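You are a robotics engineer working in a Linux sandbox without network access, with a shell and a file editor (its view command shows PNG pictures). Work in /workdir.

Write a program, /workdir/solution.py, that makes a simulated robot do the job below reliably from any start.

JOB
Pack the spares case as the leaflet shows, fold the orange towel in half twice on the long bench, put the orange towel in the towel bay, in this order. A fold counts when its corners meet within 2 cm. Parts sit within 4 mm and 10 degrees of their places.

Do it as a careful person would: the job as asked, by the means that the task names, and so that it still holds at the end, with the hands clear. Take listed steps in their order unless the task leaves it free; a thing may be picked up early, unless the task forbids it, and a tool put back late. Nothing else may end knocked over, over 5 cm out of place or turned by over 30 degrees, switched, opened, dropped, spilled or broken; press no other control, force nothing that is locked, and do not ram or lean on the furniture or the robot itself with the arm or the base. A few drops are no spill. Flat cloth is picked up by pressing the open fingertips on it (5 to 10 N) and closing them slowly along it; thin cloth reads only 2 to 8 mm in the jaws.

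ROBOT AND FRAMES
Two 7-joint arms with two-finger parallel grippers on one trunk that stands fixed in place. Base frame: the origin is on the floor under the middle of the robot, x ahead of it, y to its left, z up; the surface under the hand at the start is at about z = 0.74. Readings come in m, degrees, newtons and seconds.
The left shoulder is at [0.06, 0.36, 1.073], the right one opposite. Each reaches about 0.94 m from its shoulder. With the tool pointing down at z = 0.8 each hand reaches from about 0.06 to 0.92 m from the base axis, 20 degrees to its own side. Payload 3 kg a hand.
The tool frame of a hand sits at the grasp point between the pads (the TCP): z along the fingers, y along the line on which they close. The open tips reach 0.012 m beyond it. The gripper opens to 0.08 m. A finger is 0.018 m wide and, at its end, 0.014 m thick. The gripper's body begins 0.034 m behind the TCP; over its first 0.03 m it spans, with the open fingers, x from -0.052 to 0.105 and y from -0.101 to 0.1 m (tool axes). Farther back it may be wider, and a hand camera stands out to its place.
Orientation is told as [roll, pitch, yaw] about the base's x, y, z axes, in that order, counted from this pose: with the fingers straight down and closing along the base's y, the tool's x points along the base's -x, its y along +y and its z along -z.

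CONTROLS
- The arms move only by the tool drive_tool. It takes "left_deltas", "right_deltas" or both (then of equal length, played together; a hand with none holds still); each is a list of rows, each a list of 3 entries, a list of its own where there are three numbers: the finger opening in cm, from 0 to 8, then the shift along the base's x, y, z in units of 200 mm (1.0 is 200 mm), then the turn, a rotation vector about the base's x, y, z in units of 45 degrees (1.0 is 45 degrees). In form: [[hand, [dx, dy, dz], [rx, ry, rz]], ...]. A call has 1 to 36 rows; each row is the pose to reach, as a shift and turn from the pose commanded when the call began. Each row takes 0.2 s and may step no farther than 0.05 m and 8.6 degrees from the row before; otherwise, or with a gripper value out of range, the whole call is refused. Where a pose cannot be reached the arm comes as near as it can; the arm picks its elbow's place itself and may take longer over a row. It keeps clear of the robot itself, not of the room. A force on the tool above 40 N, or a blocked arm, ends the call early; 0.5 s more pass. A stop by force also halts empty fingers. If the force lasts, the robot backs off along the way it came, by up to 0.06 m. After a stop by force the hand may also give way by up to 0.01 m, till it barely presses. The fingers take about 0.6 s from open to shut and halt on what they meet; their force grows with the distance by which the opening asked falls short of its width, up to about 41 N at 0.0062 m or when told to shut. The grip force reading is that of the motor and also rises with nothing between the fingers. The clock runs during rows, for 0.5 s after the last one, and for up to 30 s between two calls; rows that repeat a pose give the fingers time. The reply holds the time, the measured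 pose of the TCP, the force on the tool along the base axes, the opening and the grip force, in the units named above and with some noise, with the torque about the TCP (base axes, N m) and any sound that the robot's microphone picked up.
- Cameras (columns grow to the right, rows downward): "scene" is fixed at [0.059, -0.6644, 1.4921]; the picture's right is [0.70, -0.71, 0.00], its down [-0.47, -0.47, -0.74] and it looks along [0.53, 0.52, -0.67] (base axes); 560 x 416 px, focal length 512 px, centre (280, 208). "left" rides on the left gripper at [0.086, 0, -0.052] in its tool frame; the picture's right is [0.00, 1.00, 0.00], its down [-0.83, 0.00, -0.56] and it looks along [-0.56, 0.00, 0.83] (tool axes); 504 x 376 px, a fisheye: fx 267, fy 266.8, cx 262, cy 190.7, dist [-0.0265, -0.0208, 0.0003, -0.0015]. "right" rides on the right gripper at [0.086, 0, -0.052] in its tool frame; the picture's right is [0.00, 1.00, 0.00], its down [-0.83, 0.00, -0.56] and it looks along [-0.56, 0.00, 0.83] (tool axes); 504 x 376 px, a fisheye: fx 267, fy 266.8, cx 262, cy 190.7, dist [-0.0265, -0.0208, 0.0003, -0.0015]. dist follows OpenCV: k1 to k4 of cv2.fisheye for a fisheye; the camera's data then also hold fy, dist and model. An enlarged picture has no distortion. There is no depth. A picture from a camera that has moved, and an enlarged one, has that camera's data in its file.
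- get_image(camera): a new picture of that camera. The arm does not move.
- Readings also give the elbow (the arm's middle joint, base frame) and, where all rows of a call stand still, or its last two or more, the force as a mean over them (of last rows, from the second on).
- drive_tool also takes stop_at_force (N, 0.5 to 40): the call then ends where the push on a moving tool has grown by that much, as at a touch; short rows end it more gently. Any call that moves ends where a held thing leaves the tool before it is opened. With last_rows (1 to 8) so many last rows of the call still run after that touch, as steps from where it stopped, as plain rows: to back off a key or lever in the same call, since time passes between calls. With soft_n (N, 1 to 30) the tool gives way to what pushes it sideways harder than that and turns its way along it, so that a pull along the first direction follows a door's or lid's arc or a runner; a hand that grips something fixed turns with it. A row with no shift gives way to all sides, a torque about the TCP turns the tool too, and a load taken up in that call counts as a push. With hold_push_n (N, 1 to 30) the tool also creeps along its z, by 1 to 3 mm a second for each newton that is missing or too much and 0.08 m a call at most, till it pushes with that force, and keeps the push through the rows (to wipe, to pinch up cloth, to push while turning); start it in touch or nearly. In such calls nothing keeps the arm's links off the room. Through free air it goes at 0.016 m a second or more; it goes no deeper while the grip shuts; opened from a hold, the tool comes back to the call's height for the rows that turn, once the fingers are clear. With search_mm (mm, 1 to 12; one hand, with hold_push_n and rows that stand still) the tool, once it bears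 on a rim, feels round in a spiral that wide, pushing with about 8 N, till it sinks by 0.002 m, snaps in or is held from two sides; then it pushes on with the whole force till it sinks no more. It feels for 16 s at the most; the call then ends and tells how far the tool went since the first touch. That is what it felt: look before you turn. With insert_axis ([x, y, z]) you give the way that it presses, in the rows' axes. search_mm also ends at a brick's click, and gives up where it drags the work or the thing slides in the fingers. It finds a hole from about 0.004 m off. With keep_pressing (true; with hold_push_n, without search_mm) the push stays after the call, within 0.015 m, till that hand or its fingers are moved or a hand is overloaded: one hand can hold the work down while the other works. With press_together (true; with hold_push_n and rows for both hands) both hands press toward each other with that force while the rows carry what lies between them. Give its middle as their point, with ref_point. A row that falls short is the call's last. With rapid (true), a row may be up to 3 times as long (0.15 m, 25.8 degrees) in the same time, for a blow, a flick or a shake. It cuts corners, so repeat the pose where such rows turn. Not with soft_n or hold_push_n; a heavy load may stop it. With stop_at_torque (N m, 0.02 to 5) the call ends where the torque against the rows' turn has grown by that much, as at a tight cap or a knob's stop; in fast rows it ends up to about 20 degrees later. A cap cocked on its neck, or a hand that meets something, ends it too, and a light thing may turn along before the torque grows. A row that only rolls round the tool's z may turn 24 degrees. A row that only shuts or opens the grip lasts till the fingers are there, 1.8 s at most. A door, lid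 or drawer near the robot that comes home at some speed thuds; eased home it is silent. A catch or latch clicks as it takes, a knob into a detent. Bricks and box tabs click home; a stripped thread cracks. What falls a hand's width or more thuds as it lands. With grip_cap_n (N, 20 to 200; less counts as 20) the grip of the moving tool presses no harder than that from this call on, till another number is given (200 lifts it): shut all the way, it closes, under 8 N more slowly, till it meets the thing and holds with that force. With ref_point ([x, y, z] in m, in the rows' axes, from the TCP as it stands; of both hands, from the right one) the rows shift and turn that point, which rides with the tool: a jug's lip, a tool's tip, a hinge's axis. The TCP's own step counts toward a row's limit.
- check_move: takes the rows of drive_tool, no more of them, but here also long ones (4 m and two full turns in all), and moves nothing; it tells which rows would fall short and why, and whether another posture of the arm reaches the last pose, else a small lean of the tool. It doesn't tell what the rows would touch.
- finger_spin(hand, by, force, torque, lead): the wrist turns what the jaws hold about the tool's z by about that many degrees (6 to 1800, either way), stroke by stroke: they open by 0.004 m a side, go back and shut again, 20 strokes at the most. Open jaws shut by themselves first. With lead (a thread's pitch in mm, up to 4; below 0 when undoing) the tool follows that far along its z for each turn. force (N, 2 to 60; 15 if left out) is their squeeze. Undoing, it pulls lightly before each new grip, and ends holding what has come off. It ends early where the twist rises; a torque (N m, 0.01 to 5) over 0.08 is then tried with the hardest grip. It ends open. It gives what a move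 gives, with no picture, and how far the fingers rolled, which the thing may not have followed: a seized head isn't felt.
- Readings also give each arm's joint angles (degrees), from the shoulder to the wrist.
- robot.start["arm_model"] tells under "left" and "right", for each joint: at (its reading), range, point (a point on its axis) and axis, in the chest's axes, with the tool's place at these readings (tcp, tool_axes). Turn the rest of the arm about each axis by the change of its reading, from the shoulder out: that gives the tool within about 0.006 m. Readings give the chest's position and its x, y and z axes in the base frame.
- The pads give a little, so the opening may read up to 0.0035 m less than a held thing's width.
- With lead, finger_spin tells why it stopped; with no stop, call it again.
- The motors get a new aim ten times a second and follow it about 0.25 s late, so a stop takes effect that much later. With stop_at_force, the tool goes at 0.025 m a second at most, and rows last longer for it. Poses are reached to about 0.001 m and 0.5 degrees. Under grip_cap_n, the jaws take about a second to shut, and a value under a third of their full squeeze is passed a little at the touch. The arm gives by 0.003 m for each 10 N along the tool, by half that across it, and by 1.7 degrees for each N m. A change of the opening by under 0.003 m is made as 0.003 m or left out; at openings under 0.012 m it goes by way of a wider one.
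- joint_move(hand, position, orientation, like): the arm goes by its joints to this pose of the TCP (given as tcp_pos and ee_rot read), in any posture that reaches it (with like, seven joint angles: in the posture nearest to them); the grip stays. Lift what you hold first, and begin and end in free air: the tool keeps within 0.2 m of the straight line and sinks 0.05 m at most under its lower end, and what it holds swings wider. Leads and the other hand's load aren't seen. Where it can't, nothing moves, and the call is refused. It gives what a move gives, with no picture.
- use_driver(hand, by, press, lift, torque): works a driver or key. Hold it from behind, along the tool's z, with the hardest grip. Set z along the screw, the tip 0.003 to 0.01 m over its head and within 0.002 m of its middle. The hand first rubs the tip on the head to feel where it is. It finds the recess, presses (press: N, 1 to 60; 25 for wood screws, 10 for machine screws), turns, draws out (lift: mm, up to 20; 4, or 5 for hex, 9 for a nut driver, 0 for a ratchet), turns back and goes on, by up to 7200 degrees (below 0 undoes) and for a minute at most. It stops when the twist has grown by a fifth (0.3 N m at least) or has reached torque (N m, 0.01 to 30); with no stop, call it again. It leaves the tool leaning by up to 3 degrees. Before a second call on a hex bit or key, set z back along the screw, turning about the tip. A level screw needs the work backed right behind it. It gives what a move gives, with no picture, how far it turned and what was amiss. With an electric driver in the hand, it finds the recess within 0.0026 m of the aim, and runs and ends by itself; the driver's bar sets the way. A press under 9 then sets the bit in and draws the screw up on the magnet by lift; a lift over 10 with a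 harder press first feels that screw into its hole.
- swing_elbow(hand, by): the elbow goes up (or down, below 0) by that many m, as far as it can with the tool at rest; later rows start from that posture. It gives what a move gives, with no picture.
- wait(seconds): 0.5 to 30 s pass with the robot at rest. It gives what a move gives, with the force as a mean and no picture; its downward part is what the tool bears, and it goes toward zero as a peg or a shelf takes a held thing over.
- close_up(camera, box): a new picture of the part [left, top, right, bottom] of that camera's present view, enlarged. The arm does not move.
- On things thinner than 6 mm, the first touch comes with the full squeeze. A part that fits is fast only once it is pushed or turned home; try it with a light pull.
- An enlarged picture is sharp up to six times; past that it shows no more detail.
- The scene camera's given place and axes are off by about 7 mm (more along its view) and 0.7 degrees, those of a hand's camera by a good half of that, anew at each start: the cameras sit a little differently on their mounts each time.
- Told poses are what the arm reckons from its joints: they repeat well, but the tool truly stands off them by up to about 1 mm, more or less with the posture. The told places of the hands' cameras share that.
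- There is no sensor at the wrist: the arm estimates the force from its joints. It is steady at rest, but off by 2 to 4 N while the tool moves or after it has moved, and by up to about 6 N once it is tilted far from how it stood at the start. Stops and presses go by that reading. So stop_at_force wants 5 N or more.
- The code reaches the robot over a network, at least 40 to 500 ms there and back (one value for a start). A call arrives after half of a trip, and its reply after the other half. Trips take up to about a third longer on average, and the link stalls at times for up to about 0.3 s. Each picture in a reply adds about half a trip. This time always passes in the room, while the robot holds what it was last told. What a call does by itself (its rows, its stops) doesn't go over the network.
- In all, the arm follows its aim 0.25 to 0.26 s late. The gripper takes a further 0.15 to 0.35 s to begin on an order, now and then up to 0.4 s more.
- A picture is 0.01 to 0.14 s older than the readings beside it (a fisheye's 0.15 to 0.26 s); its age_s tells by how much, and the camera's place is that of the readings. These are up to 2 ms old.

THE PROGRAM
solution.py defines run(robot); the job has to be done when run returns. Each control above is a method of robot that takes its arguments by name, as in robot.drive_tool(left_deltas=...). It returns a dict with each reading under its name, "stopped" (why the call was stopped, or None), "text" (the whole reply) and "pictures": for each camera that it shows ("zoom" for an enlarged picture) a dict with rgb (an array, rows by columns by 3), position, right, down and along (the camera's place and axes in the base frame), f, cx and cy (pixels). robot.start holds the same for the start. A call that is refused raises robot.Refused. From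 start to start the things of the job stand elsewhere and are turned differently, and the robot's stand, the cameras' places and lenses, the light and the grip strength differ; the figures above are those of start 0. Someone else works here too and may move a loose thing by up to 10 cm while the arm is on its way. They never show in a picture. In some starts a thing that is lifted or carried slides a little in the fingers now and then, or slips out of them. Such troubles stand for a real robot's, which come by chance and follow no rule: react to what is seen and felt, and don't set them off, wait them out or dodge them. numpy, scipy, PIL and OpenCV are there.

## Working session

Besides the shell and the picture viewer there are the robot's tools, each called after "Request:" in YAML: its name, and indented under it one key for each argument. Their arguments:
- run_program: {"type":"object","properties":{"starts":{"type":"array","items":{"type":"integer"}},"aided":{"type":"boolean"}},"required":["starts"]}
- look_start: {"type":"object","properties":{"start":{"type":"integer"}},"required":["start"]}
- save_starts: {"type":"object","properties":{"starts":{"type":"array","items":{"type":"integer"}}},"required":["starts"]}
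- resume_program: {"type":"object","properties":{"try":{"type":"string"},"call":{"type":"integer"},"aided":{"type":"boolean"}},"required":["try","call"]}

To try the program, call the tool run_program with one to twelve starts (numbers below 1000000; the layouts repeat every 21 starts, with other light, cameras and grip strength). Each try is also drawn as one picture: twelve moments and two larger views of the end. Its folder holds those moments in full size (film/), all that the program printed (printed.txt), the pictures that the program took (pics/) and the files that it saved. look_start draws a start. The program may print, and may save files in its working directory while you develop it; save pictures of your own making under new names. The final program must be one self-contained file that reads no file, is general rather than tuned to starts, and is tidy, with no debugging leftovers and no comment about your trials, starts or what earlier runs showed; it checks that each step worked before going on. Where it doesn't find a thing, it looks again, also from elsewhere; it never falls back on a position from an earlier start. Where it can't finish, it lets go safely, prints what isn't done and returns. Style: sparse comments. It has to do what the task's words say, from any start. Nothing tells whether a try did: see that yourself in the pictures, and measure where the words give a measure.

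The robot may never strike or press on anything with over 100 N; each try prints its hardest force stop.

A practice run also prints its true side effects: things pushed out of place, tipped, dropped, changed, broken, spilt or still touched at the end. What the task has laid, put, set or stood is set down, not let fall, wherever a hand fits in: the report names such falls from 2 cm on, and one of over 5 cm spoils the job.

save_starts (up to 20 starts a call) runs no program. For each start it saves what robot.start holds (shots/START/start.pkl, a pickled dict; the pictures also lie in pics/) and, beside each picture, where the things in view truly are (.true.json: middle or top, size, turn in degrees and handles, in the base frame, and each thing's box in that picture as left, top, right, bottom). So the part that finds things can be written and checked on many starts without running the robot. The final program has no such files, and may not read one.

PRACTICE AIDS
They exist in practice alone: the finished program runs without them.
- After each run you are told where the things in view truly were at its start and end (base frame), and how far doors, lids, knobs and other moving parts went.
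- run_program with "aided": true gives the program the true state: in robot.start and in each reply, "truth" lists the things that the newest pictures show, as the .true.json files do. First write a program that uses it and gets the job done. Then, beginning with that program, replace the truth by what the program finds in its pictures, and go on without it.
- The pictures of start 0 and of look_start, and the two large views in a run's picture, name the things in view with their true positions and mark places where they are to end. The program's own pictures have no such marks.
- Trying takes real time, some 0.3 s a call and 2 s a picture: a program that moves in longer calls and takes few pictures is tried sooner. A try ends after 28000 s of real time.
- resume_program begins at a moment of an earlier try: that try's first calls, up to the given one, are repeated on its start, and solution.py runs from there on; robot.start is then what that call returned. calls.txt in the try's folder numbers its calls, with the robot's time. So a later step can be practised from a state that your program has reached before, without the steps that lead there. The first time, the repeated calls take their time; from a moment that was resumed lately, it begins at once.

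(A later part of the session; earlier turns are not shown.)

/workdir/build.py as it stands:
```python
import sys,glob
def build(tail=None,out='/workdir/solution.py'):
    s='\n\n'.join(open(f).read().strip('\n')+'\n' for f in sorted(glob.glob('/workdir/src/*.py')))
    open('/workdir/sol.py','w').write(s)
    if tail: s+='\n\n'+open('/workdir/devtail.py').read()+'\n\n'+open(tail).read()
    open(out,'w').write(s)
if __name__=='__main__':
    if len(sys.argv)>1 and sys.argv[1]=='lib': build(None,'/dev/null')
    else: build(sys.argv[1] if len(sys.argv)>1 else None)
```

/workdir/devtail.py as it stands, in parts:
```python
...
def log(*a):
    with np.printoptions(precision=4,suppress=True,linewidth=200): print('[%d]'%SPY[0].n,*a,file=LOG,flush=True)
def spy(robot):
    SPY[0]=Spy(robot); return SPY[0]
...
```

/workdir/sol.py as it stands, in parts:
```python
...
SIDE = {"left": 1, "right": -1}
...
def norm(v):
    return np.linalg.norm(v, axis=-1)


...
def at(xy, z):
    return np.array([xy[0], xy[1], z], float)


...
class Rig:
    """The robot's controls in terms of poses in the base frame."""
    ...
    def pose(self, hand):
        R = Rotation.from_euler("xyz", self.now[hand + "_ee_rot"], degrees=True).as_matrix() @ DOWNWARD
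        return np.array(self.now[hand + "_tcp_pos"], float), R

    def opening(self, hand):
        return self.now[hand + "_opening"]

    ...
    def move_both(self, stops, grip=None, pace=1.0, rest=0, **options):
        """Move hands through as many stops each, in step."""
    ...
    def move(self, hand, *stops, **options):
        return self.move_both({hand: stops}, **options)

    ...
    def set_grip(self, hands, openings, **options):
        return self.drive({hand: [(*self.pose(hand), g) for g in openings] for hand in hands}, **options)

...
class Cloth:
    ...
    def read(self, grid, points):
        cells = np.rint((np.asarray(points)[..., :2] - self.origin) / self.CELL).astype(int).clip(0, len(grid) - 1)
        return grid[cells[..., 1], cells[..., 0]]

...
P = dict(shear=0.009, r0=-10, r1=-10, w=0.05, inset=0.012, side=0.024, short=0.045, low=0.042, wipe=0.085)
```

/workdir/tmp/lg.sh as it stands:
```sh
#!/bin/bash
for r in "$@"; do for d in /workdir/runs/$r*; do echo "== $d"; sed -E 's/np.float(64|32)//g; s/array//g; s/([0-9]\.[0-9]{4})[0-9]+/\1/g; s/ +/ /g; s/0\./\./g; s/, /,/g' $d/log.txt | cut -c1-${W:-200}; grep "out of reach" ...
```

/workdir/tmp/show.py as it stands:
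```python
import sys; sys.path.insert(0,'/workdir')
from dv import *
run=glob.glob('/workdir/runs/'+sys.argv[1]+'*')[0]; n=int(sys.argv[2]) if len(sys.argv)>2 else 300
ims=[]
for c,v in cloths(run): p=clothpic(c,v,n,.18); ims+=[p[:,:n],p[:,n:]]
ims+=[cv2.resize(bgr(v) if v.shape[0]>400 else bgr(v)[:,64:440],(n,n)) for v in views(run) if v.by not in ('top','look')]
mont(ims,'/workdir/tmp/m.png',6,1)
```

```bash
cd /workdir; cat > tmp/f1e.py <<'E'
import sys,re,glob,numpy as np
from numpy import array
np.set_printoptions(precision=0,suppress=True,linewidth=200)
for d in sorted(sum([glob.glob('/workdir/runs/'+a+'*') for a in sys.argv[1:]],[])):
    L=[l.split('] ',1)[-1] for l in open(d+'/log.txt').read().split('\n')]; go=0
    for l in L:
        if l.startswith('look'):
            C=array(eval(l[l.index('[['):l.index(']]')+2]))[:,:2]
            if go:
                o=[]
                for i,j in pairs:
                    top,bot=(i,j) if C3(l)[i,2]>C3(l)[j,2] else (j,i); e=C[top]-C[bot]; o+=[-e@w,e@ln]
                print(d[-8:],'pinch off (to trailing)',array(off)*1000,'predicted lat',(pred*1000).round(),'| top overshoot,lat L,R',array(o)*1000,'sides',sides*1000); go=0
        if l.startswith('pinch'): P=eval(l[6:l.index('}')+1])
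        if l.startswith('lay '):
            lay=[float(x) for x in re.findall(r'-?\d+\.?\d*',re.sub(r'np\.\w+64','',l))]
            if lay[6]<.2 and np.linalg.norm(array(P['left'])-P['right'])>.18:
                a,b=array(P['left'][:2]),array(P['right'][:2]); u=(a-b)/np.linalg.norm(a-b); w0=lay[4]*array([u[1],-u[0]])
                pairs=[np.nonzero((C-(a+b)/2)@u*s>0)[0] for s in (1,-1)]; off=[-(p-C[k].mean(0))@w0 for p,k in zip((a,b),pairs)]
                pred=array([(C[k][np.argmin(C[k]@w0)]-C[k][np.argmax(C[k]@w0)])@u for k in pairs]); sides=np.linalg.norm(C-np.roll(C,1,0),axis=1)
                t=np.radians(lay[3]); ln=array([np.cos(t),np.sin(t)]); w=lay[4]*array([ln[1],-ln[0]]); go=1
        C3=lambda l: array(eval(l[l.index('[['):l.index(']]')+2]))
E
python3 tmp/f1e.py 020_start17 021 029
```

```text
_start17 pinch off (to trailing) [5. 4.] predicted lat [-8. -0.] | top overshoot,lat L,R [ 9. -6.  3. -1.] sides [268. 262. 276. 271.]
1_start7 pinch off (to trailing) [5. 6.] predicted lat [-2.  4.] | top overshoot,lat L,R [11. -2.  4. -1.] sides [271. 263. 277. 266.]
1_start9 pinch off (to trailing) [7. 4.] predicted lat [-2.  4.] | top overshoot,lat L,R [12.  1. 11.  1.] sides [278. 264. 272. 264.]
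9_start7 pinch off (to trailing) [10.  5.] predicted lat [5. 7.] | top overshoot,lat L,R [ 5. -5. -7. -7.] sides [268. 271. 264. 273.]
9_start9 pinch off (to trailing) [6. 7.] predicted lat [-1.  4.] | top overshoot,lat L,R [  9. -11. -14. -12.] sides [277. 270. 272. 267.]
```

```bash
cd /workdir; for s in 7 9; do grep -h "lay" runs/029_start$s/log.txt | tail -1; n=$(grep "fold_once" runs/029_start$s/log.txt | tr -d '[' | cut -d] -f1); awk -v n=$n '$1>=n-7 && $1<=n-2' runs/029_start$s/drive.txt | sed -E 's/, \[[-0-9., ]*\]\)/)/g; s/stopped in.*//' | cut -c1-250; done; python3 tmp/show.py 029_start9 250
```

```text
[58] lay (array([0.54, 0.02, 0.74]), 15, -1, 0, 0.135, 0.035, 0.05) True
51 111.0 [('l', 3, [0.6156, 0.0606, 0.7567], [-0.1, 0.1, -90.5], [-0.7, 0.7, 2.3], 0.0398, 0.1)] {'stop_at_force': 6} 
52 112.8 [('r', 3, [0.6149, -0.1742, 0.7568], [0.1, -0.1, 89.8], [-1.5, 1.8, -0.1], 0.0394, 0.1)] {'stop_at_force': 6} 
53 121.4 [('l', 14, [0.6157, 0.0602, 0.756], [0.2, 0.1, -90.4], [-2.5, 0.4, 7.0], 0.0054, 6.1), ('r', 14, [0.6149, -0.1735, 0.7563], [-0.4, -0.1, 89.7], [-2.2, 3.9, 6.8], 0.0061, 7.9)] {'hold_push_n': 7}  
54 123.1 [('l', 3, [0.6155, 0.0606, 0.7782], [-0.4, -0.2, -90.3], [-0.1, -0.4, -0.6], 0.0051, 5.9), ('r', 3, [0.6146, -0.1738, 0.7772], [0.3, 0.2, 89.7], [-2.7, 1.8, -2.0], 0.0041, 26.8)] {}  
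55 126.7 [('l', 15, [0.7009, -0.1287, 0.9199], [9.7, 7.3, -164.1], [-1.1, 0.1, -0.1], 0.0044, 3.4), ('r', 15, [0.4744, -0.1886, 0.921], [0.0, -0.3, 15.0], [-1.7, 0.8, -1.9], 0.0041, 26.7)] {}  
56 129.2 [('l', 10, [0.6528, 0.0504, 0.7745], [0.1, 0.3, -165.1], [0.7, 1.1, 0.2], 0.0044, 3.5), ('r', 10, [0.4267, -0.0112, 0.7742], [0.0, 0.4, 14.9], [-1.7, 0.1, 0.2], 0.0041, 26.9)] {}  
[96] lay (array([ 0.54 , -0.025,  0.74 ]), 15, 1, 0, 0.135, 0.035, 0.05) True
89 245.9 [('l', 3, [0.5968, 0.1235, 0.7565], [0.0, 0.3, -89.7], [-1.9, 0.0, 2.3], 0.0402, 0.1)] {'stop_at_force': 6} 
90 247.9 [('r', 3, [0.5991, -0.1111, 0.7568], [-0.2, 0.1, 90.6], [-0.4, -1.6, 0.1], 0.04, 0.0)] {'stop_at_force': 6} 
91 256.9 [('l', 14, [0.5976, 0.1227, 0.7557], [0.1, 0.0, -89.6], [-2.0, -0.3, 7.4], 0.0054, 5.9), ('r', 14, [0.5999, -0.1106, 0.756], [0.0, -0.2, 90.3], [2.2, -2.6, 6.9], 0.0062, 8.4)] {'hold_push_n': 7}  
92 258.2 [('l', 3, [0.5968, 0.1233, 0.7776], [-0.1, 0.0, -89.5], [-1.1, -0.7, 0.1], 0.0049, 3.7), ('r', 3, [0.5985, -0.1114, 0.7767], [0.3, 0.1, 90.8], [0.4, 1.0, 0.3], 0.0057, 6.3)] {}  
93 262.9 [('l', 15, [0.6049, 0.1839, 0.9197], [0.1, -0.1, -164.8], [-1.6, -1.4, 0.8], 0.003, 33.0), ('r', 15, [0.3789, 0.1237, 0.9197], [-0.2, 0.0, 14.9], [0.1, 0.9, -0.7], 0.0054, 5.5)] {}  
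94 265.8 [('l', 10, [0.6536, 0.0053, 0.7749], [-0.3, 0.0, -165.1], [-1.8, 0.4, 1.2], 0.003, 33.2), ('r', 10, [0.427, -0.0556, 0.7751], [-0.1, 0.0, 15.0], [-1.3, 0.1, -0.4], 0.0054, 5.6)] {}  
```

View /workdir/tmp/m.png

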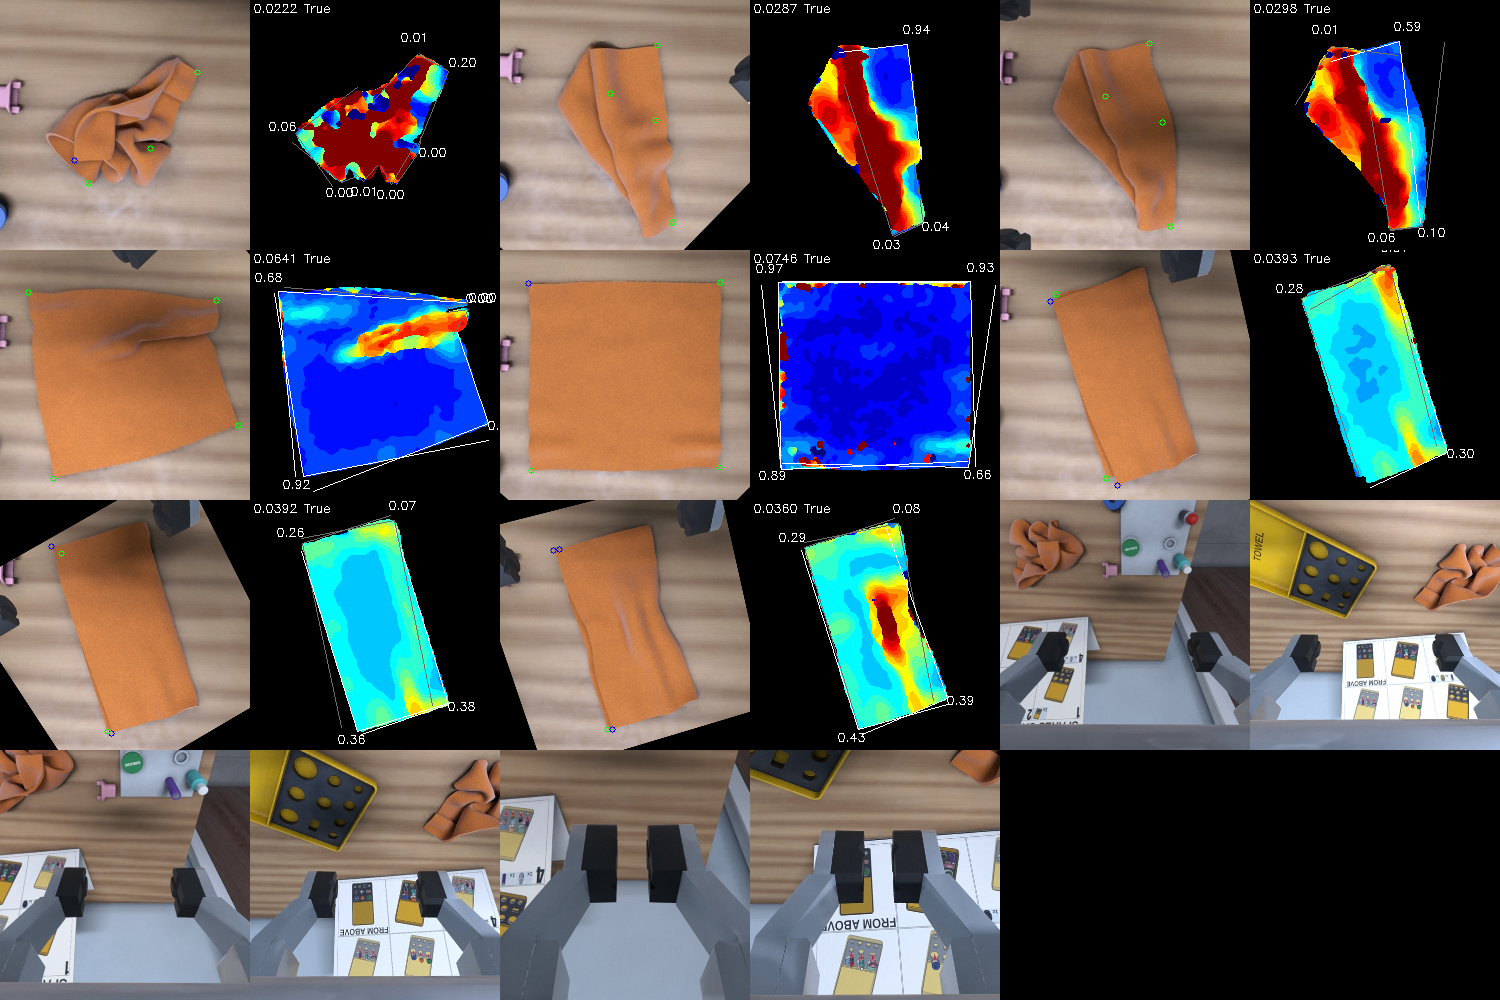

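```bash
cd /workdir; cat > exp_t12.py <<'E'
exec(open('/workdir/exp_cloth.py').read())
def run(robot):
    robot=spy(robot); rig=Rig(robot); rig.asked={h:.04 for h in SIDE}; P0={h:rig.pose(h) for h in SIDE}
    def st(tag): log(tag,[(rig.opening(h),rig.now[h+'_grip_force'],round(rig.pose(h)[0][2],4)) for h in SIDE],rig.now['time_s'])
    for name,seq,opt in (('std',list(np.arange(.04,0,-.005))+[0]*3,{}),('skip',[.035,.03,.025,.02,.015,0,0,0],{}),('direct',[0]*5,{}),('cap',[0]*6,dict(grip_cap_n=40)),('skip2',[.033,.026,.019,0,0,0],dict(grip_cap_n=200))):
        for h,(p,R) in P0.items(): rig.move(h,(at(p,.745),R),stop_at_force=6,pace=.3)
        rig.set_grip(SIDE,[.04]*3+seq,hold_push_n=7,**opt); st(name)
        if name=='std': print(rig.now['text'],file=LOG)
        rig.move_both({h:[(at(p,.79),R)] for h,(p,R) in P0.items()},rest=2); st('  lifted')
        rig.set_grip(SIDE,[0]*3); st('  again')
        rig.move_both({h:[(at(p,.86),R)] for h,(p,R) in P0.items()},rest=2); st('  high')
        rig.move_both({h:[(at(p,.765),R)] for h,(p,R) in P0.items()},rest=2); rig.set_grip(SIDE,[.02,.03,.04,.04])
        rig.move_both({h:[(at(p,.78),R)] for h,(p,R) in P0.items()},rest=2)
        P0={h:(p+[.02,0,0],R) for h,(p,R) in P0.items()}; rig.move_both({h:[(at(p,.78),R)] for h,(p,R) in P0.items()})
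E
python3 build.py exp_t12.py
```

```text
(no output)
```

Request:
resume_program:
  try: "029_start9"
  call: 88
  aided: true

```text
start 9: the program ran to its end; ended at 381 s after 53 calls; force stops 0; side effects: spares towel is still touched; picture: runs/030_start9/film.png
truly, at the start (base frame, m): yellow spares case middle [0.558, -0.391, 0.755], turned 151.0 degrees; green grease pot middle [0.566, 0.243, 0.764], turned -78.0 degrees; orange seal pot middle [0.381, 0.262, 0.768], turned 109.0 degrees; blue line spool middle [0.468, 0.208, 0.758], turned 162.0 degrees; teal defog bottle middle [0.602, 0.368, 0.782], turned -58.0 degrees; marker beacon middle [0.501, 0.358, 0.779], turned -4.0 degrees; black valve stopper middle [0.367, 0.369, 0.763], turned -6.0 degrees; brass valve insert middle [0.429, 0.359, 0.76], turned 31.0 degrees; pink mouthpiece middle [0.636, 0.189, 0.751], turned -3.0 degrees; purple torch battery middle [0.614, 0.323, 0.78], turned -50.0 degrees; inflator nipple middle [0.319, 0.325, 0.748], turned 18.0 degrees; orange towel middle [0.592, 0.026, 0.762], its own corners [[0.563, -0.016, 0.743], [0.512, 0.073, 0.743], [0.547, 0.085, 0.785], [0.673, -0.084, 0.743]], 29% lying open; long bench top [0.699, -0.54, 0.74], turned -90.0 degrees; towel bay top [0.519, -0.463, 0.745], turned 151.0 degrees; spares board middle [0.498, 0.3, 0.748], turned -90.0 degrees
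truly, at the end (base frame, m): yellow spares case middle [0.558, -0.391, 0.755], turned 151.0 degrees; green grease pot middle [0.566, 0.243, 0.764], turned -78.0 degrees; orange seal pot middle [0.381, 0.262, 0.768], turned 109.0 degrees; blue line spool middle [0.468, 0.208, 0.758], turned 162.0 degrees; teal defog bottle middle [0.602, 0.368, 0.782], turned -58.0 degrees; marker beacon middle [0.501, 0.358, 0.779], turned -4.0 degrees; brass valve insert middle [0.429, 0.359, 0.76], turned 31.0 degrees; pink mouthpiece middle [0.636, 0.189, 0.751], turned -3.0 degrees; purple torch battery middle [0.614, 0.323, 0.78], turned -50.0 degrees; inflator nipple middle [0.319, 0.325, 0.748], turned 18.0 degrees; orange towel middle [0.678, 0.0, 0.757], its own corners [[0.704, 0.144, 0.743], [0.622, 0.055, 0.745], [0.711, -0.143, 0.747], [0.714, -0.106, 0.743]], 28% lying open; long bench top [0.699, -0.54, 0.74], turned -90.0 degrees; towel bay top [0.519, -0.463, 0.745], turned 151.0 degrees; spares leaflet middle [0.938, -0.09, 0.873], turned -83.0 degrees; spares board middle [0.498, 0.3, 0.748], turned -90.0 degrees
```

```bash
cd /workdir; sed -E 's/np.float64//g' runs/030*/log.txt | grep -v "_joint\|_elbow\|chest\|_torque\|ee_rot" | cut -c1-300
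```

```text
[6] std [(0.0062, 4.3, (0.7558)), (0.0059, 8.6, (0.7561))] 259.0
time_s: 259.0
left_tcp_pos: [0.5975, 0.1229, 0.7558]
left_wrist_force: [-1.5, -0.8, 6.5]
left_mean force: [-1.75, -0.64, 6.74]
left_opening: 0.0062
left_grip_force: 4.3
right_tcp_pos: [0.5993, -0.1108, 0.7561]
right_wrist_force: [0.5, -1.7, 6.8]
right_mean force: [-0.09, -1.33, 6.66]
right_opening: 0.0059
right_grip_force: 8.6
left joints allow a turn about the tool's z of: [180.0, -50.0]
right joints allow a turn about the tool's z of: [50.0, -180.0]
stops so far: 1
[7]   lifted [(0.003, 33.4, (0.7865)), (0.0043, 32.7, (0.7851))] 260.3
[8]   again [(0.003, 32.8, (0.7864)), (0.0043, 32.6, (0.7849))] 261.7
[9]   high [(0.003, 33.5, (0.8605)), (0.0043, 32.9, (0.8608))] 263.2
[16] skip [(0.0081, 7.8, (0.7616)), (0.0065, 21.5, (0.7625))] 292.2
[17]   lifted [(0.0035, 32.7, (0.7858)), (0.0051, 33.2, (0.7866))] 294.0
[18]   again [(0.0035, 32.8, (0.7857)), (0.0051, 33.3, (0.7866))] 295.4
[19]   high [(0.0035, 32.7, (0.86)), (0.0051, 33.3, (0.86))] 296.9
[26] direct [(0.0089, 31.3, (0.7621)), (0.0116, 32.7, (0.7613))] 311.6
[27]   lifted [(0.0084, 31.3, (0.7867)), (0.0111, 32.4, (0.7848))] 312.9
[28]   again [(0.0084, 31.5, (0.7867)), (0.0111, 32.1, (0.7848))] 314.3
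[29]   high [(0.0084, 30.8, (0.8594)), (0.0111, 32.4, (0.8601))] 315.8
[36] cap [(0.0076, 32.4, (0.7643)), (0.01, 30.6, (0.7633))] 335.3
[37]   lifted [(0.0076, 32.7, (0.7856)), (0.0089, 27.3, (0.7865))] 336.7
[38]   again [(0.0076, 33.1, (0.7856)), (0.0089, 27.0, (0.7866))] 338.0
[39]   high [(0.0076, 33.1, (0.8597)), (0.0089, 27.7, (0.8603))] 339.6
[46] skip2 [(0.0143, 32.1, (0.763)), (0.0111, 32.3, (0.7589))] 367.9
[47]   lifted [(0.0076, 31.2, (0.7868)), (0.0108, 31.6, (0.7844))] 369.7
[48]   again [(0.0076, 30.6, (0.7869)), (0.0108, 31.2, (0.7844))] 371.1
[49]   high [(0.0076, 31.3, (0.86)), (0.0108, 31.5, (0.8605))] 372.7
```

```bash
cd /workdir && ls && wc -l src/*.py && cat build.py
```

```text
__pycache__
build.py
devlib.py
devtail.py
dv.py
exp_cloth.py
exp_collect.py
exp_t1.py
exp_t10.py
exp_t11.py
exp_t12.py
exp_t2.py
exp_t3.py
exp_t4.py
exp_t5.py
exp_t6.py
exp_t7.py
exp_t8.py
exp_t9.py
mont.py
pics
runs
shots
sol.py
solution.py
src
start0
tmp
  405 src/00_core.py
   87 src/10_edges.py
   56 src/15_calibrate.py
  181 src/20_shapes.py
   52 src/30_site.py
  118 src/60_cloth.py
  310 src/70_towel.py
 1209 total
import sys,glob
def build(tail=None,out='/workdir/solution.py'):
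    s='\n\n'.join(open(f).read().strip('\n')+'\n' for f in sorted(glob.glob('/workdir/src/*.py')))
    open('/workdir/sol.py','w').write(s)
    if tail: s+='\n\n'+open('/workdir/devtail.py').read()+'\n\n'+open(tail).read()
    open(out,'w').write(s)
if __name__=='__main__':
    if len(sys.argv)>1 and sys.argv[1]=='lib': build(None,'/dev/null')
    else: build(sys.argv[1] if len(sys.argv)>1 else None)
```

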